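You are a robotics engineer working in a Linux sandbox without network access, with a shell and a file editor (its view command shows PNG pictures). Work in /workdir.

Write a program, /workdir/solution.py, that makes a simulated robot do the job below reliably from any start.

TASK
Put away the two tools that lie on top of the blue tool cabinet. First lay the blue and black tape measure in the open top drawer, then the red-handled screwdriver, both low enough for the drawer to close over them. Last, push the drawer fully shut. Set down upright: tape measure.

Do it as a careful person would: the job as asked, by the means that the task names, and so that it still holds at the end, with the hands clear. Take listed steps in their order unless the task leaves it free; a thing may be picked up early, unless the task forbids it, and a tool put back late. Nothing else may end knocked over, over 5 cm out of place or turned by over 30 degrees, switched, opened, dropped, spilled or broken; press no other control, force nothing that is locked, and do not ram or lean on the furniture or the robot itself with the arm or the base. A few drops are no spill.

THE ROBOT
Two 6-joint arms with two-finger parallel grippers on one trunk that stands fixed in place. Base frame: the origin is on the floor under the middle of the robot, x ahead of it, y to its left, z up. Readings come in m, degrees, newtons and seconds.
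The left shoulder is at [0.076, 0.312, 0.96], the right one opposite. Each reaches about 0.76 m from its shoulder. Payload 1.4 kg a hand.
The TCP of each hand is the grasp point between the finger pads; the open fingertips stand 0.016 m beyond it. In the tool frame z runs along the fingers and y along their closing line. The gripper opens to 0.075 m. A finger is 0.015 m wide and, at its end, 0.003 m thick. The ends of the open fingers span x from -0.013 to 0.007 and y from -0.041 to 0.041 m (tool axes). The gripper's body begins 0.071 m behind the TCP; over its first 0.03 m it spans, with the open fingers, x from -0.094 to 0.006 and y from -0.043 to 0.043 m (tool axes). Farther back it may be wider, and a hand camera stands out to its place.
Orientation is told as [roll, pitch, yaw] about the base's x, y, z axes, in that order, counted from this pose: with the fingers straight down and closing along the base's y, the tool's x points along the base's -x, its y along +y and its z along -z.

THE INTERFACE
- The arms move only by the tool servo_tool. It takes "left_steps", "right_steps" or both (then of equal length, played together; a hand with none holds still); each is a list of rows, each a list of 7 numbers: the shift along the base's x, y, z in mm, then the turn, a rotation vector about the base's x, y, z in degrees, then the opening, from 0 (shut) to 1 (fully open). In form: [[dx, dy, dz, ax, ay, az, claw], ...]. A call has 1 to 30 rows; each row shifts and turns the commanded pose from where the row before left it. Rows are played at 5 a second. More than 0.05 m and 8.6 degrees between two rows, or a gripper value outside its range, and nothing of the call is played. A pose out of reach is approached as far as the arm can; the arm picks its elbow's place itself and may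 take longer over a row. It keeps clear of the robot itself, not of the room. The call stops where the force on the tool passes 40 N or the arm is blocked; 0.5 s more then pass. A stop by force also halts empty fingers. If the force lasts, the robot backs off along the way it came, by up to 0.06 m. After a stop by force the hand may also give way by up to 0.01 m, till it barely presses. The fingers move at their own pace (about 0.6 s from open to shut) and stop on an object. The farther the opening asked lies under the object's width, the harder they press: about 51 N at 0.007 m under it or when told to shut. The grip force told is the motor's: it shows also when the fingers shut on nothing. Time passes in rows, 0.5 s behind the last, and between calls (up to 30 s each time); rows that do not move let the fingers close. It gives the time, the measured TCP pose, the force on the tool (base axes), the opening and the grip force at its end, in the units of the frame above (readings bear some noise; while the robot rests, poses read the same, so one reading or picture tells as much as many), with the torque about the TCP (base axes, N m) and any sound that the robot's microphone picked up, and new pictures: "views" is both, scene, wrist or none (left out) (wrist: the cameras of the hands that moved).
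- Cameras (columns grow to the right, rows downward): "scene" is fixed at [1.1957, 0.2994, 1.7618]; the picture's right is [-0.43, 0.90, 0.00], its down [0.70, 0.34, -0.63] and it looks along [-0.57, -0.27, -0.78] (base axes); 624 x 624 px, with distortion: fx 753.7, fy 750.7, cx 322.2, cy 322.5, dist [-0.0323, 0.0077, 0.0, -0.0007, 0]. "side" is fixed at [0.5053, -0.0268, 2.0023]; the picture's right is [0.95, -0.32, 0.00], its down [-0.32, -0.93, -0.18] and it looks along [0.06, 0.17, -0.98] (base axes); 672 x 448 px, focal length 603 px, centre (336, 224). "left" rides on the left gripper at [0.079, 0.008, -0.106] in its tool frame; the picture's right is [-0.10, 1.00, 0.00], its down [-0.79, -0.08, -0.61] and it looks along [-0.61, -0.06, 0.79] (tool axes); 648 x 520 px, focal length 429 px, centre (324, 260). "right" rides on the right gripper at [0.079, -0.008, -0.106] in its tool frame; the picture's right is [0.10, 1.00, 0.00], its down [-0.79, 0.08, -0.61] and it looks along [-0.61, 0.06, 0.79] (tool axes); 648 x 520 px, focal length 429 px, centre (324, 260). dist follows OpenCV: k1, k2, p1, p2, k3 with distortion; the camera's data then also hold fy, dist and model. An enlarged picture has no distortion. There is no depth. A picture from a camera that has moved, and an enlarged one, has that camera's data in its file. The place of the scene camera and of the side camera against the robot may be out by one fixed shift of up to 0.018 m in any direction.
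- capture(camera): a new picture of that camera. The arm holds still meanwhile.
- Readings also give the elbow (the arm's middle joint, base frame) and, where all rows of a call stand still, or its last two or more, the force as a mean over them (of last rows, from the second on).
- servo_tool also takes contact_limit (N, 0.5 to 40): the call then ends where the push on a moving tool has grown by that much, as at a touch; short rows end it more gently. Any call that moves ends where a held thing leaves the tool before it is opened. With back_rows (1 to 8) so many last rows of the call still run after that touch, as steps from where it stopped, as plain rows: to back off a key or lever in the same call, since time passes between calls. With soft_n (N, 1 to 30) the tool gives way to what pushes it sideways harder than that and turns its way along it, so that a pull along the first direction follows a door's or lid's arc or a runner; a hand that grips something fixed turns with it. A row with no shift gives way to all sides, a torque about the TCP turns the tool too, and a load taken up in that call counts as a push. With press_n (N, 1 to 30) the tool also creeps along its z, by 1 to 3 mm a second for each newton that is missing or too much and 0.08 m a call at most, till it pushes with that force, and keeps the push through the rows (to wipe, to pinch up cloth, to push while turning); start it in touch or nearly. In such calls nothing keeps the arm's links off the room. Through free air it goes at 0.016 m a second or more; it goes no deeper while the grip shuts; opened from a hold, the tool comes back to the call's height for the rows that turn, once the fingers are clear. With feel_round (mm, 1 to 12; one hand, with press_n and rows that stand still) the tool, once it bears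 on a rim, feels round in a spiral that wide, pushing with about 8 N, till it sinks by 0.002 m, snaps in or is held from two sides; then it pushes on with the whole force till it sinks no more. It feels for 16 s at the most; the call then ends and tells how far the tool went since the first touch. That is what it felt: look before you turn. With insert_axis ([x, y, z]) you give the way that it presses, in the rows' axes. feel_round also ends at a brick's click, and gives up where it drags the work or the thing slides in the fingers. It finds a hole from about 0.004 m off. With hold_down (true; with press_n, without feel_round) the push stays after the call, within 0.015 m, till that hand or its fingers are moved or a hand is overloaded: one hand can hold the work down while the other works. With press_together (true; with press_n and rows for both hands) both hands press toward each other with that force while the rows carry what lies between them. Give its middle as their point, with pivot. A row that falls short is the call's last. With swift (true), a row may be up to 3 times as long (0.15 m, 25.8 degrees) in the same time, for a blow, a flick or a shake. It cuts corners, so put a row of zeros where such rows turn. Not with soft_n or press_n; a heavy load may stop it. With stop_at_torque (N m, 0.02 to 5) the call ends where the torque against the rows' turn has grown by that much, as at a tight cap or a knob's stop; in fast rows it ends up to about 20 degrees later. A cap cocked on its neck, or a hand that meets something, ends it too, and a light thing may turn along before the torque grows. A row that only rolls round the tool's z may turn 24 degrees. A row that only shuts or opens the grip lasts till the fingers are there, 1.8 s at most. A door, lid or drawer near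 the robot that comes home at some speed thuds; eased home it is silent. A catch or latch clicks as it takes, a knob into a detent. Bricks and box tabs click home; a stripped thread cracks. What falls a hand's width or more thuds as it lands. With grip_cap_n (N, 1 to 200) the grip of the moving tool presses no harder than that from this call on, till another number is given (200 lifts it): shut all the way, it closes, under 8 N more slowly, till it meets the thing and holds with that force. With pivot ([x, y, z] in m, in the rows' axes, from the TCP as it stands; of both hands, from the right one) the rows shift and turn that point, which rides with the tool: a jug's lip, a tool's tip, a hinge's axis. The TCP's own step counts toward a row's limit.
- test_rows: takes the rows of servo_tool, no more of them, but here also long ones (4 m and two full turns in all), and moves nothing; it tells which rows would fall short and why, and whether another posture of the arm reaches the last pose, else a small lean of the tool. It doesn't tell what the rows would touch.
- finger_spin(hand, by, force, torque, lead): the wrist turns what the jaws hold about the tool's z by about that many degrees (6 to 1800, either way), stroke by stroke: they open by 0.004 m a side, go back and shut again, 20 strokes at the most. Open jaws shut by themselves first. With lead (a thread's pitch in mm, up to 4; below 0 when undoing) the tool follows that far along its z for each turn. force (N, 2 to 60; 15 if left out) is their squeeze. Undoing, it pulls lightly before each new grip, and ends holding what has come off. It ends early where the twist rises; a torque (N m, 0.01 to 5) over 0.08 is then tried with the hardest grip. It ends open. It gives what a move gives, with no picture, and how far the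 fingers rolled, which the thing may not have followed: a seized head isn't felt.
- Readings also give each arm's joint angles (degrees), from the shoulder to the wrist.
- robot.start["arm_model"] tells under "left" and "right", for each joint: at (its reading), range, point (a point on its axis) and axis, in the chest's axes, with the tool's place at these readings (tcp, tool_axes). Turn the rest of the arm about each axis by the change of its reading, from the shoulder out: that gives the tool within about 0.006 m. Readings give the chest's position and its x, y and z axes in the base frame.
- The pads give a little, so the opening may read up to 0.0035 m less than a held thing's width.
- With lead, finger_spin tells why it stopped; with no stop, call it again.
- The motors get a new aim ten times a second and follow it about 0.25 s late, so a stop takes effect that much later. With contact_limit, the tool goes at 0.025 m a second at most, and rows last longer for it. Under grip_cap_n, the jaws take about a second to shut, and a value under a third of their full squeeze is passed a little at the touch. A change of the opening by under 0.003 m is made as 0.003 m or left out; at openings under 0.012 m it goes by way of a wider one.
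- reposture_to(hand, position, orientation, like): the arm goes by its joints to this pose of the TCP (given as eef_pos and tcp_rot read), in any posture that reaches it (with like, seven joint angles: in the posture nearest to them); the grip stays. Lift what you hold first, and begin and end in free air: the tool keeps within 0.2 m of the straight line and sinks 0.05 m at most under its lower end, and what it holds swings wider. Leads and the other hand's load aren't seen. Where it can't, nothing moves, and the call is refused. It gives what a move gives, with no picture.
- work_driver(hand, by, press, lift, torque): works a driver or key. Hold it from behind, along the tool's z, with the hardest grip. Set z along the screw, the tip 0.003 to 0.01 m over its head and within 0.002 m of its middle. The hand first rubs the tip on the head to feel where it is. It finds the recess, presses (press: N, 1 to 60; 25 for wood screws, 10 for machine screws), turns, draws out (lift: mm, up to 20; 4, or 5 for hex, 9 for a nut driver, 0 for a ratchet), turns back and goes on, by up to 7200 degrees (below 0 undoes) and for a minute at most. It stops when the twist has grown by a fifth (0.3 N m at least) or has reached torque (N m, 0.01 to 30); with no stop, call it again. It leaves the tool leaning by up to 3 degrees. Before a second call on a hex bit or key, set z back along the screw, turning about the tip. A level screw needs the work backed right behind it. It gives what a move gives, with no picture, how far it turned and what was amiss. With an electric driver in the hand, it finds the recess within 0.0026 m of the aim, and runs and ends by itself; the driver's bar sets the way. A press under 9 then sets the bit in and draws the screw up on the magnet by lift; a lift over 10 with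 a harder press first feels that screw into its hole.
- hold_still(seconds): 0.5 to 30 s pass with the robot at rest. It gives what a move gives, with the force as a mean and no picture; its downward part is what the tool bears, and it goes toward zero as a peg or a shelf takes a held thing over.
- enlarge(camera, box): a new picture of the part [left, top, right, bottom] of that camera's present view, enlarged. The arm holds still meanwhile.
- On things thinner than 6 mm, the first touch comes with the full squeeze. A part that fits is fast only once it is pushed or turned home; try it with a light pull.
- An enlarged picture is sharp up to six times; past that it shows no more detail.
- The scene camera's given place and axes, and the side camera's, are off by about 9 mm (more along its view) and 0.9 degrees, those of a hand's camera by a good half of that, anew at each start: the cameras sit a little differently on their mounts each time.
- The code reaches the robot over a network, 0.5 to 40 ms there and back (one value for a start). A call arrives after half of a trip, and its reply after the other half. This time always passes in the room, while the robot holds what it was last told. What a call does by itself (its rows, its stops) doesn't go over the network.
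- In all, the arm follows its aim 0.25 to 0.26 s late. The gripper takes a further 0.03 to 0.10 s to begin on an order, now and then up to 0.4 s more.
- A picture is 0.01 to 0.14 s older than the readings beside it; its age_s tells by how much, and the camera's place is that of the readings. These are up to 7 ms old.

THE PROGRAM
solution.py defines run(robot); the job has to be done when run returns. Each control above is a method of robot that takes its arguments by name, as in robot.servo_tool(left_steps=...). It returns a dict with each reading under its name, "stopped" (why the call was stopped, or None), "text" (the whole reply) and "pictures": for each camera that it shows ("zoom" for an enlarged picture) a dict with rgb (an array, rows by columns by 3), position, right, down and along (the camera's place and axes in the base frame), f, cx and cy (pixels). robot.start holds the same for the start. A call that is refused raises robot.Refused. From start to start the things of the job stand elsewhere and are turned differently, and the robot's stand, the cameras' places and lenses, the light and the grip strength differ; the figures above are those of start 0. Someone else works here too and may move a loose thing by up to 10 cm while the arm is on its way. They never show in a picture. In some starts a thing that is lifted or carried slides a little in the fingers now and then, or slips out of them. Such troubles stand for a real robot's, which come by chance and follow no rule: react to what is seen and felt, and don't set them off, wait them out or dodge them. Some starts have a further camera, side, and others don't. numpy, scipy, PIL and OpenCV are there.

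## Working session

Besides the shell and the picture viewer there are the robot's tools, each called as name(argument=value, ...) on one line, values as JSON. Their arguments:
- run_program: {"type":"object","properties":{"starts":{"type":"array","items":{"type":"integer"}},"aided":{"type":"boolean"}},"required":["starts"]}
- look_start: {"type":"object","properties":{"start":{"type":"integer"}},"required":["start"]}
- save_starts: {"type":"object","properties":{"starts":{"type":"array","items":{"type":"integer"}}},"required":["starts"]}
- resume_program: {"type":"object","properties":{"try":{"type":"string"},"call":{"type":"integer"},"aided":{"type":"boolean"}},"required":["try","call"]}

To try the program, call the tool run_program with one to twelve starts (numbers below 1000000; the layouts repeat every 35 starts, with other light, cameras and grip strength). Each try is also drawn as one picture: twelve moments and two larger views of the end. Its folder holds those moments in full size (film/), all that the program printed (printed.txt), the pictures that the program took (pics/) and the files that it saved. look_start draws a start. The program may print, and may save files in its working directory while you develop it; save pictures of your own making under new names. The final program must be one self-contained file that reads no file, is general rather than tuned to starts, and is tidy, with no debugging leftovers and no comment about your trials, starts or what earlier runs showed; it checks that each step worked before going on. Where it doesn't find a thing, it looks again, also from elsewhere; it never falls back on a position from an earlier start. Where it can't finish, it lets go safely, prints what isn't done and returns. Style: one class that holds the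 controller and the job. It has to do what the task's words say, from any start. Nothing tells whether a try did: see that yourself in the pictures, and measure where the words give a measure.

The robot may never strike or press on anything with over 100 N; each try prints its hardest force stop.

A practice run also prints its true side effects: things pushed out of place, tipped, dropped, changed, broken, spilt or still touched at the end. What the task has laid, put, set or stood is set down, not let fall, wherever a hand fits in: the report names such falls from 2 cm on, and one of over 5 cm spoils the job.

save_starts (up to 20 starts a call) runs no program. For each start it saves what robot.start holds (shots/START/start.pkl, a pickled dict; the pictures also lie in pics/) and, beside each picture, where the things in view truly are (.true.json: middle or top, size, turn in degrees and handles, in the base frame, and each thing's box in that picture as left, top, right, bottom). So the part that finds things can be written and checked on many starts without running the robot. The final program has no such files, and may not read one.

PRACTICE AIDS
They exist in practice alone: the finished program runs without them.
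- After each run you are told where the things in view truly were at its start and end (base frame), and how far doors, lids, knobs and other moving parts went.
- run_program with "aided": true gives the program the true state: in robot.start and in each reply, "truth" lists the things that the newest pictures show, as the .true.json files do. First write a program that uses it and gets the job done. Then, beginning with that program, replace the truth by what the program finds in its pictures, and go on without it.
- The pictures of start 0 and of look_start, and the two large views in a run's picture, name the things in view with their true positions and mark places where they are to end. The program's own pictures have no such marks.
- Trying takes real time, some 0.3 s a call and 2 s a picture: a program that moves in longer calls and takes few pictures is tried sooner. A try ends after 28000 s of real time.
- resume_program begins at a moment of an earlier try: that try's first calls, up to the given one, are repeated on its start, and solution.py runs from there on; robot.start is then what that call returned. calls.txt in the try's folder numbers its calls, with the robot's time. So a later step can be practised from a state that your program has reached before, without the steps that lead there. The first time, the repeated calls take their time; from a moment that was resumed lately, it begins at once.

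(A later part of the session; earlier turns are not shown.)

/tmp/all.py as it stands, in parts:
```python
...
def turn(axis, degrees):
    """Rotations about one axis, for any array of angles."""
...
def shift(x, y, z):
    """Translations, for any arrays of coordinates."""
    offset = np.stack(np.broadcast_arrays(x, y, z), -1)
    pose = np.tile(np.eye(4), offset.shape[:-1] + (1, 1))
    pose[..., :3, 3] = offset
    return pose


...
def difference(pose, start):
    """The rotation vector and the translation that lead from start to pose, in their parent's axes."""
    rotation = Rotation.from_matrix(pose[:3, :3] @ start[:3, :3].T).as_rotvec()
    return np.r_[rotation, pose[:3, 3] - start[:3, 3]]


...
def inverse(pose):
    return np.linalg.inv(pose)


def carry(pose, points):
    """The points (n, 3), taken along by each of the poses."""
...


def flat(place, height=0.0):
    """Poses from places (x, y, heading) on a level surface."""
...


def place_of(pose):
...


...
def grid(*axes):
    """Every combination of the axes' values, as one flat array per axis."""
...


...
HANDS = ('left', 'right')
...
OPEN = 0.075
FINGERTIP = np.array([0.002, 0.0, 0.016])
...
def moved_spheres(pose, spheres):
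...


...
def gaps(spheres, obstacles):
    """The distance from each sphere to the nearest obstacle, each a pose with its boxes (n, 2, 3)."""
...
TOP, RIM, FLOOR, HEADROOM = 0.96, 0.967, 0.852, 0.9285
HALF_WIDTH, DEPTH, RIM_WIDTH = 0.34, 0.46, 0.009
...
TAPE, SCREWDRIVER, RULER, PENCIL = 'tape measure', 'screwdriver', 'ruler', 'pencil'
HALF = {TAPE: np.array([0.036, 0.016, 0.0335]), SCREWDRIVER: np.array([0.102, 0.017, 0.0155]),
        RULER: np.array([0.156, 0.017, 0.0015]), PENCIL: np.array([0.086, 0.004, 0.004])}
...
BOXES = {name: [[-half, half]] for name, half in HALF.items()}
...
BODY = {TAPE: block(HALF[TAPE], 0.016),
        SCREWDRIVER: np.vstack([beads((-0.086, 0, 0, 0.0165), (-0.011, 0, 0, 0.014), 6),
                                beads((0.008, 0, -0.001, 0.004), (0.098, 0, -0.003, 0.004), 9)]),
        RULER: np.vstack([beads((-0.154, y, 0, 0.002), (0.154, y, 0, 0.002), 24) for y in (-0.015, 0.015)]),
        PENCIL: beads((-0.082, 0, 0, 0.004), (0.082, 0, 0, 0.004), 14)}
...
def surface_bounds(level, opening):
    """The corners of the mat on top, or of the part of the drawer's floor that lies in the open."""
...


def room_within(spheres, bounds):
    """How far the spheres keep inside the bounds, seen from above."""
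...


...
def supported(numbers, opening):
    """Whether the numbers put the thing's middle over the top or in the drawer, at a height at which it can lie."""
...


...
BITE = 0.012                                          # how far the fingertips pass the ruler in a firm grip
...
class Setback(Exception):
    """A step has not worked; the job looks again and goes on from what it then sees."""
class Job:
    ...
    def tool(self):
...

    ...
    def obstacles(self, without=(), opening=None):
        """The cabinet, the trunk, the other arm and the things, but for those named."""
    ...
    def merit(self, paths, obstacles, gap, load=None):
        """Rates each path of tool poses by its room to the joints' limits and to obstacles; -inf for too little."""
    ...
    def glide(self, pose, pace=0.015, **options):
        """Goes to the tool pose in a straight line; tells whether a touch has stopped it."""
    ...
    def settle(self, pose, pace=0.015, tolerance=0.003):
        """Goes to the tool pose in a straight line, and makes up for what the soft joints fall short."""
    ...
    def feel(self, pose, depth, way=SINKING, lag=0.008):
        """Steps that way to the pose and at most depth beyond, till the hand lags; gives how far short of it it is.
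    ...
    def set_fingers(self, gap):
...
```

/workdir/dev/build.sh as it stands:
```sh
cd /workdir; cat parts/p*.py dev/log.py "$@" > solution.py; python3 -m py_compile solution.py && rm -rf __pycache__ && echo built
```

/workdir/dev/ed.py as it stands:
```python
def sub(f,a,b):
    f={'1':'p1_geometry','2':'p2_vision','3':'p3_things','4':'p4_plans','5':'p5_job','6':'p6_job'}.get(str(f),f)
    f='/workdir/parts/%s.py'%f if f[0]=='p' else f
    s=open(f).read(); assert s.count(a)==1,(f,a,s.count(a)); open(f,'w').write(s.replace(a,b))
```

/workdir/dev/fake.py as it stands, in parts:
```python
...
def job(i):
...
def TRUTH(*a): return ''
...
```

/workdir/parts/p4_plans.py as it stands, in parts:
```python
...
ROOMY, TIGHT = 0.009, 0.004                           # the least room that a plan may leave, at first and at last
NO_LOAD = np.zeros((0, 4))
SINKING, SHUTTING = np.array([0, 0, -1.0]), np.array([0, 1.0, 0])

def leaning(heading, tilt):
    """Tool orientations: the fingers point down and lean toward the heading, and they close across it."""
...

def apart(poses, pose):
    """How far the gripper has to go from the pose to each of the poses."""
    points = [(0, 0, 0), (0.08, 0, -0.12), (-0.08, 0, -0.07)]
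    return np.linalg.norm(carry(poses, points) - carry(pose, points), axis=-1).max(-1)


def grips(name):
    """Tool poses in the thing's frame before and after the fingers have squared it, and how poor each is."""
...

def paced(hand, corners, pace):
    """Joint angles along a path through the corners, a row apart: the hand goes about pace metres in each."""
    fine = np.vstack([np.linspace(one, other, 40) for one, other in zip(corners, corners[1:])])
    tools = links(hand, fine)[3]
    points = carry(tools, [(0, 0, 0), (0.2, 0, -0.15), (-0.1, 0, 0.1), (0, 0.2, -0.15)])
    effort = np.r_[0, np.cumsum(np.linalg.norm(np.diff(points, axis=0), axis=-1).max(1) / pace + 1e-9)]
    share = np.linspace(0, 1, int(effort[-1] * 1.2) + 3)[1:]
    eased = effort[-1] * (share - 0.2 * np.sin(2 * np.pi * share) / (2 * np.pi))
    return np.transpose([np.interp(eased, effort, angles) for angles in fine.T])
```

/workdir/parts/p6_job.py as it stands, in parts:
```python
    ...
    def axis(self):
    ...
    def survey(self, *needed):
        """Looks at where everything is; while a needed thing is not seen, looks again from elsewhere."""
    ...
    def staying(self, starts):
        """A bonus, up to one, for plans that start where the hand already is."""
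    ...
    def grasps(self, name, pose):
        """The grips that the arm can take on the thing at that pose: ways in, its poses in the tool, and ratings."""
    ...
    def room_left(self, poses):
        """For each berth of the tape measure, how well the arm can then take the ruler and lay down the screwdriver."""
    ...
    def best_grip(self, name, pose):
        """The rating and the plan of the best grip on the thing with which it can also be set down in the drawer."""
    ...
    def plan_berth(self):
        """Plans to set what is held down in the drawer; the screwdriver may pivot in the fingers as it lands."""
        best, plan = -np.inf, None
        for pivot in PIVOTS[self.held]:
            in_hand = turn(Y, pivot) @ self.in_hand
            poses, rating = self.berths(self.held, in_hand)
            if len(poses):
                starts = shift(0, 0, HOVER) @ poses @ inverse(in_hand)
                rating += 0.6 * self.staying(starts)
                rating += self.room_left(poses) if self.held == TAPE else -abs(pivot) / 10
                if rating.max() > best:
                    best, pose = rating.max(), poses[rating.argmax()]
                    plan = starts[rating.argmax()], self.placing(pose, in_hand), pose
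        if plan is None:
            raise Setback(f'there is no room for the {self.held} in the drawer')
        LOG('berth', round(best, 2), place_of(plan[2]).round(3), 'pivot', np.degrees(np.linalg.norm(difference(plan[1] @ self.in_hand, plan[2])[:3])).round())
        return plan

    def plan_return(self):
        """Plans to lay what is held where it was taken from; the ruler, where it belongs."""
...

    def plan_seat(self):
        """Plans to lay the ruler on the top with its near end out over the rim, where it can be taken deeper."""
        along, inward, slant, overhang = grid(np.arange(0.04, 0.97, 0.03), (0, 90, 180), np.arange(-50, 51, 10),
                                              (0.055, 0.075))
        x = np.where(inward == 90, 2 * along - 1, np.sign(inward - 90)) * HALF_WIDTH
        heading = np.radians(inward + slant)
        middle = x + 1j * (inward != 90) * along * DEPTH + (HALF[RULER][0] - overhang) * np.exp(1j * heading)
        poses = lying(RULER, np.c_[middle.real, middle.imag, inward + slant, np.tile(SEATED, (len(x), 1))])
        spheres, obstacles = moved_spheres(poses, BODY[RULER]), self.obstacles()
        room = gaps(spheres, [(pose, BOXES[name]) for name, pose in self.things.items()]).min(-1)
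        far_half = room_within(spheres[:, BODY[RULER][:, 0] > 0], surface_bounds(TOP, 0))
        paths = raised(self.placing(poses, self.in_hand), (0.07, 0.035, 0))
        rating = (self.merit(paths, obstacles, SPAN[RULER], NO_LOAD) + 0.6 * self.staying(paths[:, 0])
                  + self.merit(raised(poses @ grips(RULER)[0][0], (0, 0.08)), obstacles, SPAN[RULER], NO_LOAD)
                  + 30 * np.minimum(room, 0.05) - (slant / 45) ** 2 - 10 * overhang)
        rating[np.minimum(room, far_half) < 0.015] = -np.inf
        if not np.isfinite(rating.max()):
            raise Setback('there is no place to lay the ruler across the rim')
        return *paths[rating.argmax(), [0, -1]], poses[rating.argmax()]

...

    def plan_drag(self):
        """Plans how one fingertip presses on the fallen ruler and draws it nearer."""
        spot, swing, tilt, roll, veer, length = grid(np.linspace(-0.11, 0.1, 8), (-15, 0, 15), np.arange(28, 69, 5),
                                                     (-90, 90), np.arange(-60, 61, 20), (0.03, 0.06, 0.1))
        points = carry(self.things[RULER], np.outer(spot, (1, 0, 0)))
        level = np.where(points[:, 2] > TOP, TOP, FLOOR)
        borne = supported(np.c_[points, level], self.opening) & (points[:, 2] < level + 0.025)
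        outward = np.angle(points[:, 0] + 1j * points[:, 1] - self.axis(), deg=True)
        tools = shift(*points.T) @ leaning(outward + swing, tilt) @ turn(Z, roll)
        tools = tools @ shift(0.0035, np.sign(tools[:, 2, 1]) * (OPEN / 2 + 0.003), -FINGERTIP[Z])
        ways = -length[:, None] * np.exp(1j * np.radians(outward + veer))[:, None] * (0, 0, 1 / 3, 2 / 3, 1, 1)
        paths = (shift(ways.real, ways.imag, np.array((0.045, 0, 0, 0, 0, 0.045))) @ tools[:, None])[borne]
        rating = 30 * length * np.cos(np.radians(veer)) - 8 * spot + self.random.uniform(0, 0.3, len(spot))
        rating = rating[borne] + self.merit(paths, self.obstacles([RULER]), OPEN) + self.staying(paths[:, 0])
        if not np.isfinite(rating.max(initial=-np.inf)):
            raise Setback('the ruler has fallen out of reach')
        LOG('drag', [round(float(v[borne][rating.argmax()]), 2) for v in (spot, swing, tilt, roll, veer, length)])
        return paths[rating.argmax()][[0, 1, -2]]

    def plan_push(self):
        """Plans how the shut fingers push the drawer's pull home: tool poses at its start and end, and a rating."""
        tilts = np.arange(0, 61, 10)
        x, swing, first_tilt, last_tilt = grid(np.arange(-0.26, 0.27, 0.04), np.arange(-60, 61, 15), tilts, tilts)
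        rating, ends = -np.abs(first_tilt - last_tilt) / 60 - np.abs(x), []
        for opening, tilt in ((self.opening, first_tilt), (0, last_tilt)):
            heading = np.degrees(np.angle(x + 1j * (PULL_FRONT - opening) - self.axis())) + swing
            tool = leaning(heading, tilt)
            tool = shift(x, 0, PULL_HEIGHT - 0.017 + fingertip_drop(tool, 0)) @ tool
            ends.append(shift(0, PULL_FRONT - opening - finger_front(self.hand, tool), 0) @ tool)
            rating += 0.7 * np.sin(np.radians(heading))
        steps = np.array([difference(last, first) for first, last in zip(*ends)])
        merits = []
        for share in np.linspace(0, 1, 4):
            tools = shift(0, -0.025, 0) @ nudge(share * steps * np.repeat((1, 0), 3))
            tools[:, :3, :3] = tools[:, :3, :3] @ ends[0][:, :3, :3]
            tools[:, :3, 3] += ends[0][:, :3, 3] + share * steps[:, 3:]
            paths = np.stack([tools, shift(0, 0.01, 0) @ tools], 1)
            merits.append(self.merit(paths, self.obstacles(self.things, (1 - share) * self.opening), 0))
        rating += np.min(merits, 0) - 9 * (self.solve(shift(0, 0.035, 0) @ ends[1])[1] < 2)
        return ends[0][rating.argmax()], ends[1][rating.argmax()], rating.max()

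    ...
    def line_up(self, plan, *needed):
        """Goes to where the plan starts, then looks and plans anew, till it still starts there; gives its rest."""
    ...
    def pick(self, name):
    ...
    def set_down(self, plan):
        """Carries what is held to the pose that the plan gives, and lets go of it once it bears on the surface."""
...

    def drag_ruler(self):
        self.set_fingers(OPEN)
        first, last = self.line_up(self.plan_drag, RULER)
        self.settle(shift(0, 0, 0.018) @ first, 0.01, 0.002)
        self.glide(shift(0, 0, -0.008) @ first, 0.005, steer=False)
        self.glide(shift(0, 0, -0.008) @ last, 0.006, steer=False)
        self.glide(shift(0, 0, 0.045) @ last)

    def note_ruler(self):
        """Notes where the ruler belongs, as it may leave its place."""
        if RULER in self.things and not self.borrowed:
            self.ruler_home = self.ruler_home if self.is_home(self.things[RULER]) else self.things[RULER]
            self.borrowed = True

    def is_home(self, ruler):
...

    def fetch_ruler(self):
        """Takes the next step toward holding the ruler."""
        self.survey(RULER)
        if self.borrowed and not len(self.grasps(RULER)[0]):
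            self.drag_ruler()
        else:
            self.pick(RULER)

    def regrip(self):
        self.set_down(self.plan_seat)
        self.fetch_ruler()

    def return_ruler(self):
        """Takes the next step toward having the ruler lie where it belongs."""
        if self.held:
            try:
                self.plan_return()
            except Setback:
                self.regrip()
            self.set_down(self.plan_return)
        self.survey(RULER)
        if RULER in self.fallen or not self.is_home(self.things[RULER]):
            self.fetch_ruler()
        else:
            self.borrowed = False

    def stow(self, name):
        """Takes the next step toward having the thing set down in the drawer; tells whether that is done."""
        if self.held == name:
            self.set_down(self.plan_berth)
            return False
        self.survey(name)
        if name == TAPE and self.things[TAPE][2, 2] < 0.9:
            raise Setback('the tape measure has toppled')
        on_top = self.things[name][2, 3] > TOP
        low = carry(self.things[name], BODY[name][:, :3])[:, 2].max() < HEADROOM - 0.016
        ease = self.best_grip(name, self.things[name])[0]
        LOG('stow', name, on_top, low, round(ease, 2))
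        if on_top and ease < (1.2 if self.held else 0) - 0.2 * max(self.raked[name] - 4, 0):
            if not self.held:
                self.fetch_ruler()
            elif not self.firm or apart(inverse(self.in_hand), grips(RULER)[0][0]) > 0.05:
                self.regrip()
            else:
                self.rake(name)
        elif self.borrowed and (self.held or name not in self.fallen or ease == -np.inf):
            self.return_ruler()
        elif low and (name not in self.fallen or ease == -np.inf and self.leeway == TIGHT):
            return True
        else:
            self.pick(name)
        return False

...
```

```bash
cd /workdir; export OMP_NUM_THREADS=1 OPENBLAS_NUM_THREADS=1
cat > dev/t_home.py <<'E'
exec(open('dev/fake.py').read())
import sys
tilts, spots = (45, 40, 50, 35, 55, 30, 60, 20, 10), (0.022, 0.036, 0.05, 0.075, 0.1, 0.13)
T,S,D=grid(tilts,spots,(BITE,0)); G=grips(RULER)[0]
seen=set()
for i in range(35):
    j=job(i); d={}
    for j.hand in HANDS: d[j.hand]=np.hypot(max(abs(j.axis().real) - HALF_WIDTH, 0), min(j.axis().imag, 0))
    j.hand=min(d,key=d.get); key=np.round(j.axis(),2)
    if key in seen: continue
    seen.add(key)
    R=flat([-.074,-.124,16],FLOOR+.0015); R=R@turn(Z,180*(R[:2,0]@(R[:2,3]-(j.axis().real,j.axis().imag))<0)); j.things[RULER]=j.ruler_home=R
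    p,ih,r=j.grasps(RULER,R); o=np.argsort(-r)[:4]
    ks=[np.abs(G-inverse(ih[k])).max((1,2)).argmin() for k in o]
    del j.things[RULER]; j.held=RULER; j.in_hand=inverse(G[0]); j.state=dict(j.state); j.state[j.hand+'_finger_gap']=.033
    try: ret=(place_of(j.plan_return()[2])-place_of(R)).round(3)
    except Setback: ret=None
    print(i,j.hand,key,[(int(T[k]),float(S[k]),float(D[k]),round(float(r[q]),1)) for k,q in zip(ks,o)],'return std',ret)
E
python3 dev/t_home.py
```

```text
0 left (-0.59+0.17j) [(45, 0.022, 0.0, -0.7), (50, 0.022, 0.0, -1.9), (40, 0.022, 0.0, -2.3)] return std [ 0.  0. -3.]
1 left (-0.49-0.11j) [(45, 0.022, 0.0, -0.9), (40, 0.022, 0.0, -1.5), (35, 0.022, 0.0, -2.4), (50, 0.022, 0.0, -2.6)] return std [0. 0. 0.]
2 right (0.54-0.13j) [(45, 0.022, 0.0, -0.6), (45, 0.036, 0.0, -1.0), (40, 0.022, 0.0, -1.4), (45, 0.05, 0.0, -1.5)] return std [0. 0. 0.]
3 left (-0.54-0.13j) [(45, 0.022, 0.0, -0.5), (40, 0.022, 0.0, -1.5), (50, 0.022, 0.0, -2.1), (35, 0.022, 0.0, -2.4)] return std [ 0.  0. -3.]
4 left (-0.59+0.12j) [(45, 0.022, 0.0, -0.5), (40, 0.022, 0.0, -1.5), (50, 0.022, 0.0, -1.9), (35, 0.022, 0.0, -2.4)] return std [ 0.  0. -3.]
5 left (-0.67-0.18j) [(45, 0.022, 0.0, -0.5), (40, 0.022, 0.0, -1.5), (50, 0.022, 0.0, -1.9), (35, 0.022, 0.0, -2.4)] return std [ 0.  0. -3.]
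8 left (-0.62-0.33j) [(45, 0.022, 0.0, -0.5), (40, 0.022, 0.0, -1.5), (50, 0.022, 0.0, -1.9), (35, 0.022, 0.0, -2.4)] return std [ 0.  0. -3.]
23 left (-0.62-0.23j) [(45, 0.022, 0.0, -0.5), (40, 0.022, 0.0, -1.5), (50, 0.022, 0.0, -1.9), (35, 0.022, 0.0, -2.4)] return std [ 0.  0. -3.]
30 left (-0.82-0.13j) [(50, 0.022, 0.0, -2.4)] return std [-0.013 -0.004 -9.   ]
31 left (-0.64+0.17j) [(50, 0.022, 0.0, -2.5)] return std [ 0.  0. -6.]
34 right (0.77-0.18j) [] return std None
```

```bash
cd /workdir; export OMP_NUM_THREADS=1 OPENBLAS_NUM_THREADS=1
python3 - <<'E'
exec(open('/workdir/dev/ed.py').read())
sub(4,'''def apart(poses, pose):
    """How far the gripper has to go from the pose to each of the poses."""
    points = [(0, 0, 0), (0.08, 0, -0.12), (-0.08, 0, -0.07)]
''','''def apart(poses, pose, points=GRIPPER_ENDS):
    """How far the gripper, or whatever has these points, has to go from the pose to each of the poses."""
''')
sub(4,"NO_LOAD = np.zeros((0, 4))\n","""GRIPPER_ENDS, RULER_ENDS = [(0, 0, 0), (0.08, 0, -0.12), (-0.08, 0, -0.07)], [(-0.156, 0, 0), (0.156, 0, 0)]
NO_LOAD = np.zeros((0, 4))
""")
sub(4,'''def paced(hand''','''def slid(ruler, spots, ways):
    """The ruler's poses after spots along it have been slid these ways; the rest of it trails."""
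    swing = np.degrees((ways / complex(*ruler[:2, 0])).imag * spots / (spots ** 2 + 0.018))
    x, y, _ = carry(ruler, np.outer(spots, (1, 0, 0))).T
    return shift(x + ways.real, y + ways.imag, 0) @ turn(Z, swing) @ shift(-x, -y, 0) @ ruler


def paced(hand''')
sub(6,'''                rating += self.room_left(poses) if self.held == TAPE else -abs(pivot) / 10
''','''                rating += self.room_left(poses) if self.held == TAPE else -abs(pivot) / 10
                if self.held == RULER:
                    away = apart(poses, self.ruler_home, RULER_ENDS)
                    rating -= np.where(away < 0.2, 40 * away, np.inf)
''')
sub(6,'''    def plan_seat(self):''','''    def plan_parking(self):
        """Plans to lay the ruler where it belongs, or else as near to there as the arm can."""
        with suppress(Setback):
            return self.plan_return()
        return self.plan_berth()

    def plan_seat(self):''')
s=open('parts/p6_job.py').read()
a=s.index('    def plan_drag(self):'); b=s.index('    def plan_push(self):')
s=s[:a]+'''    def plan_drag(self, worth):
        """Plans how one fingertip presses on the ruler and slides it to a pose that is worth more."""
        ruler, others = self.things[RULER], [(pose, BOXES[name]) for name, pose in self.things.items() if name != RULER]
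        spot, bearing, length = grid(np.linspace(-0.14, 0.1, 9), np.arange(0, 360, 15), (0, 0.02, 0.035, 0.06, 0.09))
        points, ways = carry(ruler, np.outer(spot, (1, 0, 0))), length * np.exp(1j * np.radians(bearing))
        ends = slid(ruler, spot, ways)
        spheres = moved_spheres(ends, BODY[RULER])
        room = np.minimum(room_within(spheres, surface_bounds(TOP if ruler[2, 3] > TOP else FLOOR, self.opening)),
                          gaps(spheres, others).min(-1))
        gain = worth(ends) + 100 * np.minimum(room, 0.015)
        gain, level = gain - gain[0], np.where(points[:, 2] > TOP, TOP, FLOOR)
        useful = (gain > 0.3) & supported(np.c_[points, level], self.opening) & (points[:, 2] < level + 0.025)
        drag, swing, tilt, roll = grid(np.flatnonzero(useful), (-15, 0, 15), np.arange(28, 74, 5), (-90, 90))
        outward = np.angle(points[drag, 0] + 1j * points[drag, 1] - self.axis(), deg=True)
        tools = shift(*points[drag].T) @ leaning(outward + swing, tilt) @ turn(Z, roll)
        tools = tools @ shift(0.0035, np.sign(tools[:, 2, 1]) * (OPEN / 2 + 0.003), -FINGERTIP[Z])
        steps = np.outer(ways[drag], (0, 0, 1 / 3, 2 / 3, 1, 1))
        paths = shift(steps.real, steps.imag, np.array((0.045, 0, 0, 0, 0, 0.045))) @ tools[:, None]
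        rating = gain[drag] + self.merit(paths, self.obstacles([RULER]), OPEN) + self.staying(paths[:, 0])
        if not np.isfinite(rating.max(initial=-np.inf)):
            raise Setback('no fingertip can slide the ruler where it lies')
        LOG('drag', [round(float(v[drag][rating.argmax()]), 3) for v in (spot, bearing, length, gain)], [int(v[rating.argmax()]) for v in (swing, tilt, roll)], round(rating.max(), 1), 'predict', place_of(ends[drag[rating.argmax()]]).round(3))
        return paths[rating.argmax()][[0, 1, -2]]

'''+s[b:]
a=s.index('    def drag_ruler(self):'); b=s.index('    def note_ruler(self):')
s=s[:a]+'''    def drag_ruler(self, worth):
        self.set_fingers(OPEN)
        first, last = self.line_up(lambda: self.plan_drag(worth), RULER)
        self.note_ruler()
        self.settle(shift(0, 0, 0.018) @ first, 0.01, 0.002)
        pressed = shift(0, 0, min(self.feel(first, 0.02), 0.004) - 0.008)
        self.glide(pressed @ last, 0.006, steer=False)
        LOG('dragged', (1000 * difference(self.tool(), last)[3:]).round(1), TRUTH(self, RULER, self.things[RULER]))
        self.glide(shift(0, 0, 0.045) @ last)

'''+s[b:]
a=s.index('    def fetch_ruler(self):'); b=s.index('    def regrip(self):')
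s=s[:a]+'''    def handiness(self, rulers):
        """Rates poses of the ruler by how near they are to the arm, and by the grips that it can take on them."""
        ease = [self.grasps(RULER, ruler)[2].max(initial=-5) for ruler in rulers]
        return 2 * np.array(ease) - 30 * np.abs(rulers[:, 0, 3] + 1j * rulers[:, 1, 3] - self.axis())

    def fetch_ruler(self):
        """Takes the next step toward holding the ruler."""
        self.survey(RULER)
        if self.best_grip(RULER, self.things[RULER])[1]:
            self.pick(RULER)
        else:
            self.drag_ruler(self.handiness)

'''+s[b:]
a=s.index('    def return_ruler(self):'); b=s.index('    def stow(self, name):')
s=s[:a]+'''    def is_parked(self):
        """Whether the ruler has been laid in the drawer."""
        return RULER in self.things and RULER not in self.fallen and self.things[RULER][2, 3] < TOP

    def return_ruler(self):
        """Takes the next step toward having the ruler lie where it belongs."""
        if self.held:
            try:
                self.plan_parking()
            except Setback:
                self.regrip()
        if self.held:
            self.set_down(self.plan_parking)
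        elif not self.is_parked():
            self.fetch_ruler()
        elif not self.is_home(self.things[RULER]):
            self.drag_ruler(lambda rulers: -60 * apart(rulers, self.ruler_home, RULER_ENDS))
        if not self.held:
            self.survey(RULER)
            self.borrowed = not (self.is_parked() and self.is_home(self.things[RULER]))

'''+s[b:]
open('parts/p6_job.py','w').write(s)
sub(6,'''        elif self.borrowed and (self.held or name not in self.fallen or ease == -np.inf):
''','''        elif self.borrowed and (self.held or not self.ruler_may_wait(name, ease)):
''')
sub(6,'''    def stow(self, name):''','''    def ruler_may_wait(self, name, ease):
        """A thing that has fallen is picked up first; and the ruler stays within grasp while it may be needed again."""
        if name in self.fallen and ease > -np.inf:
            return True
        return name == TAPE and self.is_parked() and not self.best_grip(RULER, self.ruler_home)[1]

    def stow(self, name):''')
E
cat > dev/t_drag.py <<'E'
exec(open('dev/fake.py').read())
import sys,time
def LOG(*a): print('   ',*a)
i=int(sys.argv[1]); j=job(i); d={}
for j.hand in HANDS: d[j.hand]=np.hypot(max(abs(j.axis().real) - HALF_WIDTH, 0), min(j.axis().imag, 0))
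j.hand=min(d,key=d.get)
R=flat([-.074,-.124,16],FLOOR+.0015); R=R@turn(Z,180*(R[:2,0]@(R[:2,3]-(j.axis().real,j.axis().imag))<0)); j.things[RULER]=j.ruler_home=R
j.state=dict(j.state)
def drag(worth):
    t0=time.time(); s,f,l=j.plan_drag(worth); way=complex(*(l-f)[:2,3]); r=j.things[RULER]
    tip=carry(f,[(-.0035,-np.sign(f[2,1])*(OPEN/2+.003),.016)])[0]; spot=carry(inverse(r),[tip])[0,0]
    j.things[RULER]=slid(r,np.array([spot]),np.array([way]))[0]; print('  ->',place_of(j.things[RULER]).round(3),'%.1fs'%(time.time()-t0))
def fetch():
    while not j.best_grip(RULER,j.things[RULER])[1]: drag(j.handiness)
    print('grip',j.best_grip(RULER,j.things[RULER])[0])
def park():
    del j.things[RULER]; j.held=RULER; j.in_hand=inverse(grips(RULER)[0][0]); j.state[j.hand+'_finger_gap']=.033
    j.things[RULER]=j.plan_parking()[2]; j.held=None; print('parked',place_of(j.things[RULER]).round(3))
fetch(); park()
j.things[TAPE]=flat([.22,.08,160] if i==34 else [-.26,.09,place_of(j.things[TAPE])[2]],TOP+HALF[TAPE][2])
t0=time.time(); r,p=j.best_grip(TAPE,j.things[TAPE]); print('tape grip',r,np.degrees(np.arccos(-p[1][2,2])),time.time()-t0)
j.held=TAPE; j.in_hand=p[2]; del j.things[TAPE]; j.things[TAPE]=j.plan_berth()[2]; j.held=None
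fetch(); park()
while not j.is_home(j.things[RULER]): drag(lambda rulers: -60 * apart(rulers, j.ruler_home, RULER_ENDS))
j.things[SCREWDRIVER]=flat([.2,.12,150] if i==34 else [-.2,.13,27],TOP+HALF[SCREWDRIVER][2])
t0=time.time(); r,p=j.best_grip(SCREWDRIVER,j.things[SCREWDRIVER]); print('screwdriver grip',r,np.degrees(np.arccos(-p[1][2,2])),time.time()-t0)
j.held=SCREWDRIVER; j.in_hand=p[2]; del j.things[SCREWDRIVER]; j.plan_berth()
E
python3 dev/t_drag.py 34; python3 dev/t_drag.py 30
```

```text
    drag [-0.14, 0.0, 0.09, 2.575] [-15, 68, -90] 5.3 predict [   0.013   -0.111 -169.292]
  -> [   0.013   -0.111 -169.292] 1.9s
    drag [-0.08, 0.0, 0.06, 11.115] [-15, 63, -90] 14.1 predict [   0.073   -0.109 -171.386]
  -> [   0.073   -0.109 -171.386] 3.1s
grip -0.32718692302703856
    berth -3.96 [  0.075  -0.102 180.   ] pivot 0.0
parked [  0.075  -0.102 180.   ]
tape grip 1.5733629155930013 50.00000000000001 0.0674583911895752
    berth 10.2 [  0.21   -0.192 160.   ] pivot 0.0
grip -0.32947696447372454
    berth -3.96 [  0.075  -0.102 180.   ] pivot 0.0
parked [  0.075  -0.102 180.   ]
    drag [-0.08, 180.0, 0.09, 4.392] [-15, 58, 90] 6.6 predict [ -0.015  -0.102 180.   ]
  -> [ -0.015  -0.102 180.   ] 0.5s
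    drag [-0.11, 180.0, 0.035, 0.984] [-15, 63, 90] 3.6 predict [ -0.05   -0.102 180.   ]
  -> [ -0.05   -0.102 180.   ] 0.2s
screwdriver grip 1.9045434621026083 45.00000000000001 0.08871722221374512
    berth 3.58 [  0.165  -0.102 180.   ] pivot 0.0
grip -2.420497328829999
parked [-0.087 -0.128  7.   ]
tape grip 0.8390233026941658 55.00000000000001 0.049042701721191406
    berth 6.53 [-0.21  -0.192 10.   ] pivot 0.0
    drag [-0.11, 90.0, 0.02, 7.008] [0, 43, -90] 9.7 predict [-0.087 -0.116  2.843]
  -> [-0.087 -0.116  2.843] 3.8s
grip -1.5261368104317823
    berth -0.16 [-0.075 -0.117  0.   ] pivot 0.0
parked [-0.075 -0.117  0.   ]
screwdriver grip 1.6624791385713684 50.00000000000001 0.0777132511138916
    berth 3.11 [-0.15  -0.072  0.   ] pivot 0.0
```

```bash
cd /workdir; bash dev/build.sh; cat dev/show.py
```

```text
built
import sys,glob,re
import numpy as np
# show.py run [level] [from] [to]: compact log
d=sorted(glob.glob('runs/*'))[-1] if sys.argv[1]=='-' else sorted(glob.glob(f'runs/*{sys.argv[1]}'))[-1]
lv=int(sys.argv[2]) if len(sys.argv)>2 else 0; last={}
t0,t1=(float(sys.argv[3]),float(sys.argv[4])) if len(sys.argv)>4 else (0,1e9); now=0
print(d); prev=''
for l in open(d+'/log.txt'):
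    l=re.sub(r'stops so far: \d+, the hardest at \d+ N ?','',l); l=re.sub(r'\s+',' ',l.rstrip()).replace('[ ','[').replace(' ]',']').replace('np.float64','').replace('tape measure','tape').replace('screwdriver','sd')
    l=l.replace('; the commanded pose is now the measured one','').replace('-0. ','0 ').replace('. ',' ').replace('.]',']').replace(' foot ',' f').replace('err mm','e')
    m=re.search(r' (\d+)s\b',l)
    if m and l.startswith((' play',' fingers')): now=int(m.group(1))
    if l.startswith(' play'):
        if lv<2 and not re.search(r'\d+s \S',l): continue
        if lv<2 and 'changed by as much' in l: continue
    if lv<2 and l.startswith((' fingers','calib','look',' sink',' looknr')) and not re.search(r'\d+s \S',l): continue
    if l.startswith('spot'):
        m=re.match(r'spot (\D+) (True|False) \S+ \S+ (\[.*?\]|False)',l); key=m.group(1); ok=m.group(2)
        v=np.array([float(x) for x in m.group(3)[1:-1].split()]) if m.group(3)!='False' else np.zeros(6)
        e=re.search(r'e \[(.*?)\] yaw (\S+)',l); bad=bool(e and ok=='True' and (max(abs(float(x)) for x in e.group(1).split())>7 or abs(float(e.group(2)))>12))
        same=key in last and last[key][0]==ok and (ok=='False' or (np.abs(last[key][1]-v)*(100,100,.07,200,.3,.1)).max()<1) and last[key][2]==bad
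        if lv<2 and (same or key=='pencil'): continue
        last[key]=ok,v,bad
        if lv<1 and not bad: l=re.sub(r' TRUE.*\|',' ',l)
    if lv<1 and l.startswith(('in stroke','at stroke','adjust')): continue
    if lv<1 and l.startswith('inspect'):
        v=np.array([float(x) for x in re.findall(r'\[(.*?)\]',l)[1].split()])
        if np.abs(v).max()<7: continue
    if l==prev: continue
    prev=l
    if t0<=now<=t1: print(('' if l.startswith(' ') else '%d '%now)+l[:260 if lv else 170])
```

run_program(starts=[34,30], aided=true)

```text
start 34: the program ran to its end; ended at 801 s after 708 calls; force stops 0; side effects: none; picture: runs/032_start34/film.png
truly, at the start (base frame, m): tape measure middle [0.76, -0.022, 0.993], turned 36.0 degrees; top tool cabinet drawer inside top [0.672, 0.176, 0.852], turned -135.0 degrees; cross screwdriver middle [0.721, 0.03, 0.975], turned -142.0 degrees; top tool cabinet drawer middle [0.609, 0.24, 0.872], slid to 0.3 (shut 0.0, open 0.375); pencil middle [0.668, 0.395, 0.856], turned -135.0 degrees; ruler middle [0.695, 0.259, 0.854], turned -119.0 degrees
truly, at the end (base frame, m): tape measure middle [0.64, -0.099, 0.886], turned 45.0 degrees; cross screwdriver middle [0.741, -0.099, 0.865], turned 49.0 degrees; top tool cabinet drawer middle [0.821, 0.027, 0.872], slid to 0.0 (shut 0.0, open 0.375); second tool cabinet drawer middle [0.821, 0.027, 0.779], slid to 0.0 (shut 0.0, open 0.375); ruler middle [0.894, 0.02, 0.854], turned -133.0 degrees
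truly, parts that move: top tool cabinet drawer slides from 0 (shut) to 375 (open) mm: 300 at the start, -0 to 300.1 on the way, 0 at the end; fourth tool cabinet drawer slides from 0 (shut) to 375 (open) mm: 0 at the start, 0 to 0 on the way, 0 at the end; second tool cabinet drawer slides from 0 (shut) to 375 (open) mm: 0 at the start, 0 to 0 on the way, 0 at the end
Trying again, as there is no room for the ruler in the drawer.
Both tools are in the drawer, and it is shut.

start 30: the program ran to its end; ended at 388 s after 326 calls; force stops 0; side effects: none; picture: runs/032_start30/film.png
truly, at the start (base frame, m): tape measure middle [0.61, 0.063, 0.993], turned -67.0 degrees; top tool cabinet drawer inside top [0.672, -0.247, 0.852], turned -45.0 degrees; cross screwdriver middle [0.727, 0.059, 0.975], turned 122.0 degrees; top tool cabinet drawer middle [0.609, -0.31, 0.872], slid to 0.3 (shut 0.0, open 0.375); pencil middle [0.454, -0.251, 0.856], turned -45.0 degrees; ruler middle [0.59, -0.224, 0.854], turned -29.0 degrees; hex key middle [0.623, -0.051, 0.855], turned -40.0 degrees
truly, at the end (base frame, m): tape measure middle [0.744, 0.116, 0.886], turned -47.0 degrees; cross screwdriver middle [0.708, -0.013, 0.867], turned -40.0 degrees; top tool cabinet drawer middle [0.821, -0.098, 0.872], slid to -0.0 (shut 0.0, open 0.375); pencil middle [0.668, -0.037, 0.856], turned -45.0 degrees; ruler middle [0.787, -0.031, 0.854], turned -45.0 degrees; second tool cabinet drawer middle [0.821, -0.098, 0.779], slid to 0.0 (shut 0.0, open 0.375); hex key middle [0.836, 0.163, 0.855], turned -41.0 degrees
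truly, parts that move: top tool cabinet drawer slides from 0 (shut) to 375 (open) mm: 300 at the start, -0 to 300 on the way, -0 at the end; second tool cabinet drawer slides from 0 (shut) to 375 (open) mm: 0 at the start, 0 to 0 on the way, 0 at the end; third tool cabinet drawer slides from 0 (shut) to 375 (open) mm: 0 at the start, 0 to 0 on the way, 0 at the end; fourth tool cabinet drawer slides from 0 (shut) to 375 (open) mm: 0 at the start, 0 to 0 on the way, 0 at the end
Both tools are in the drawer, and it is shut.
```

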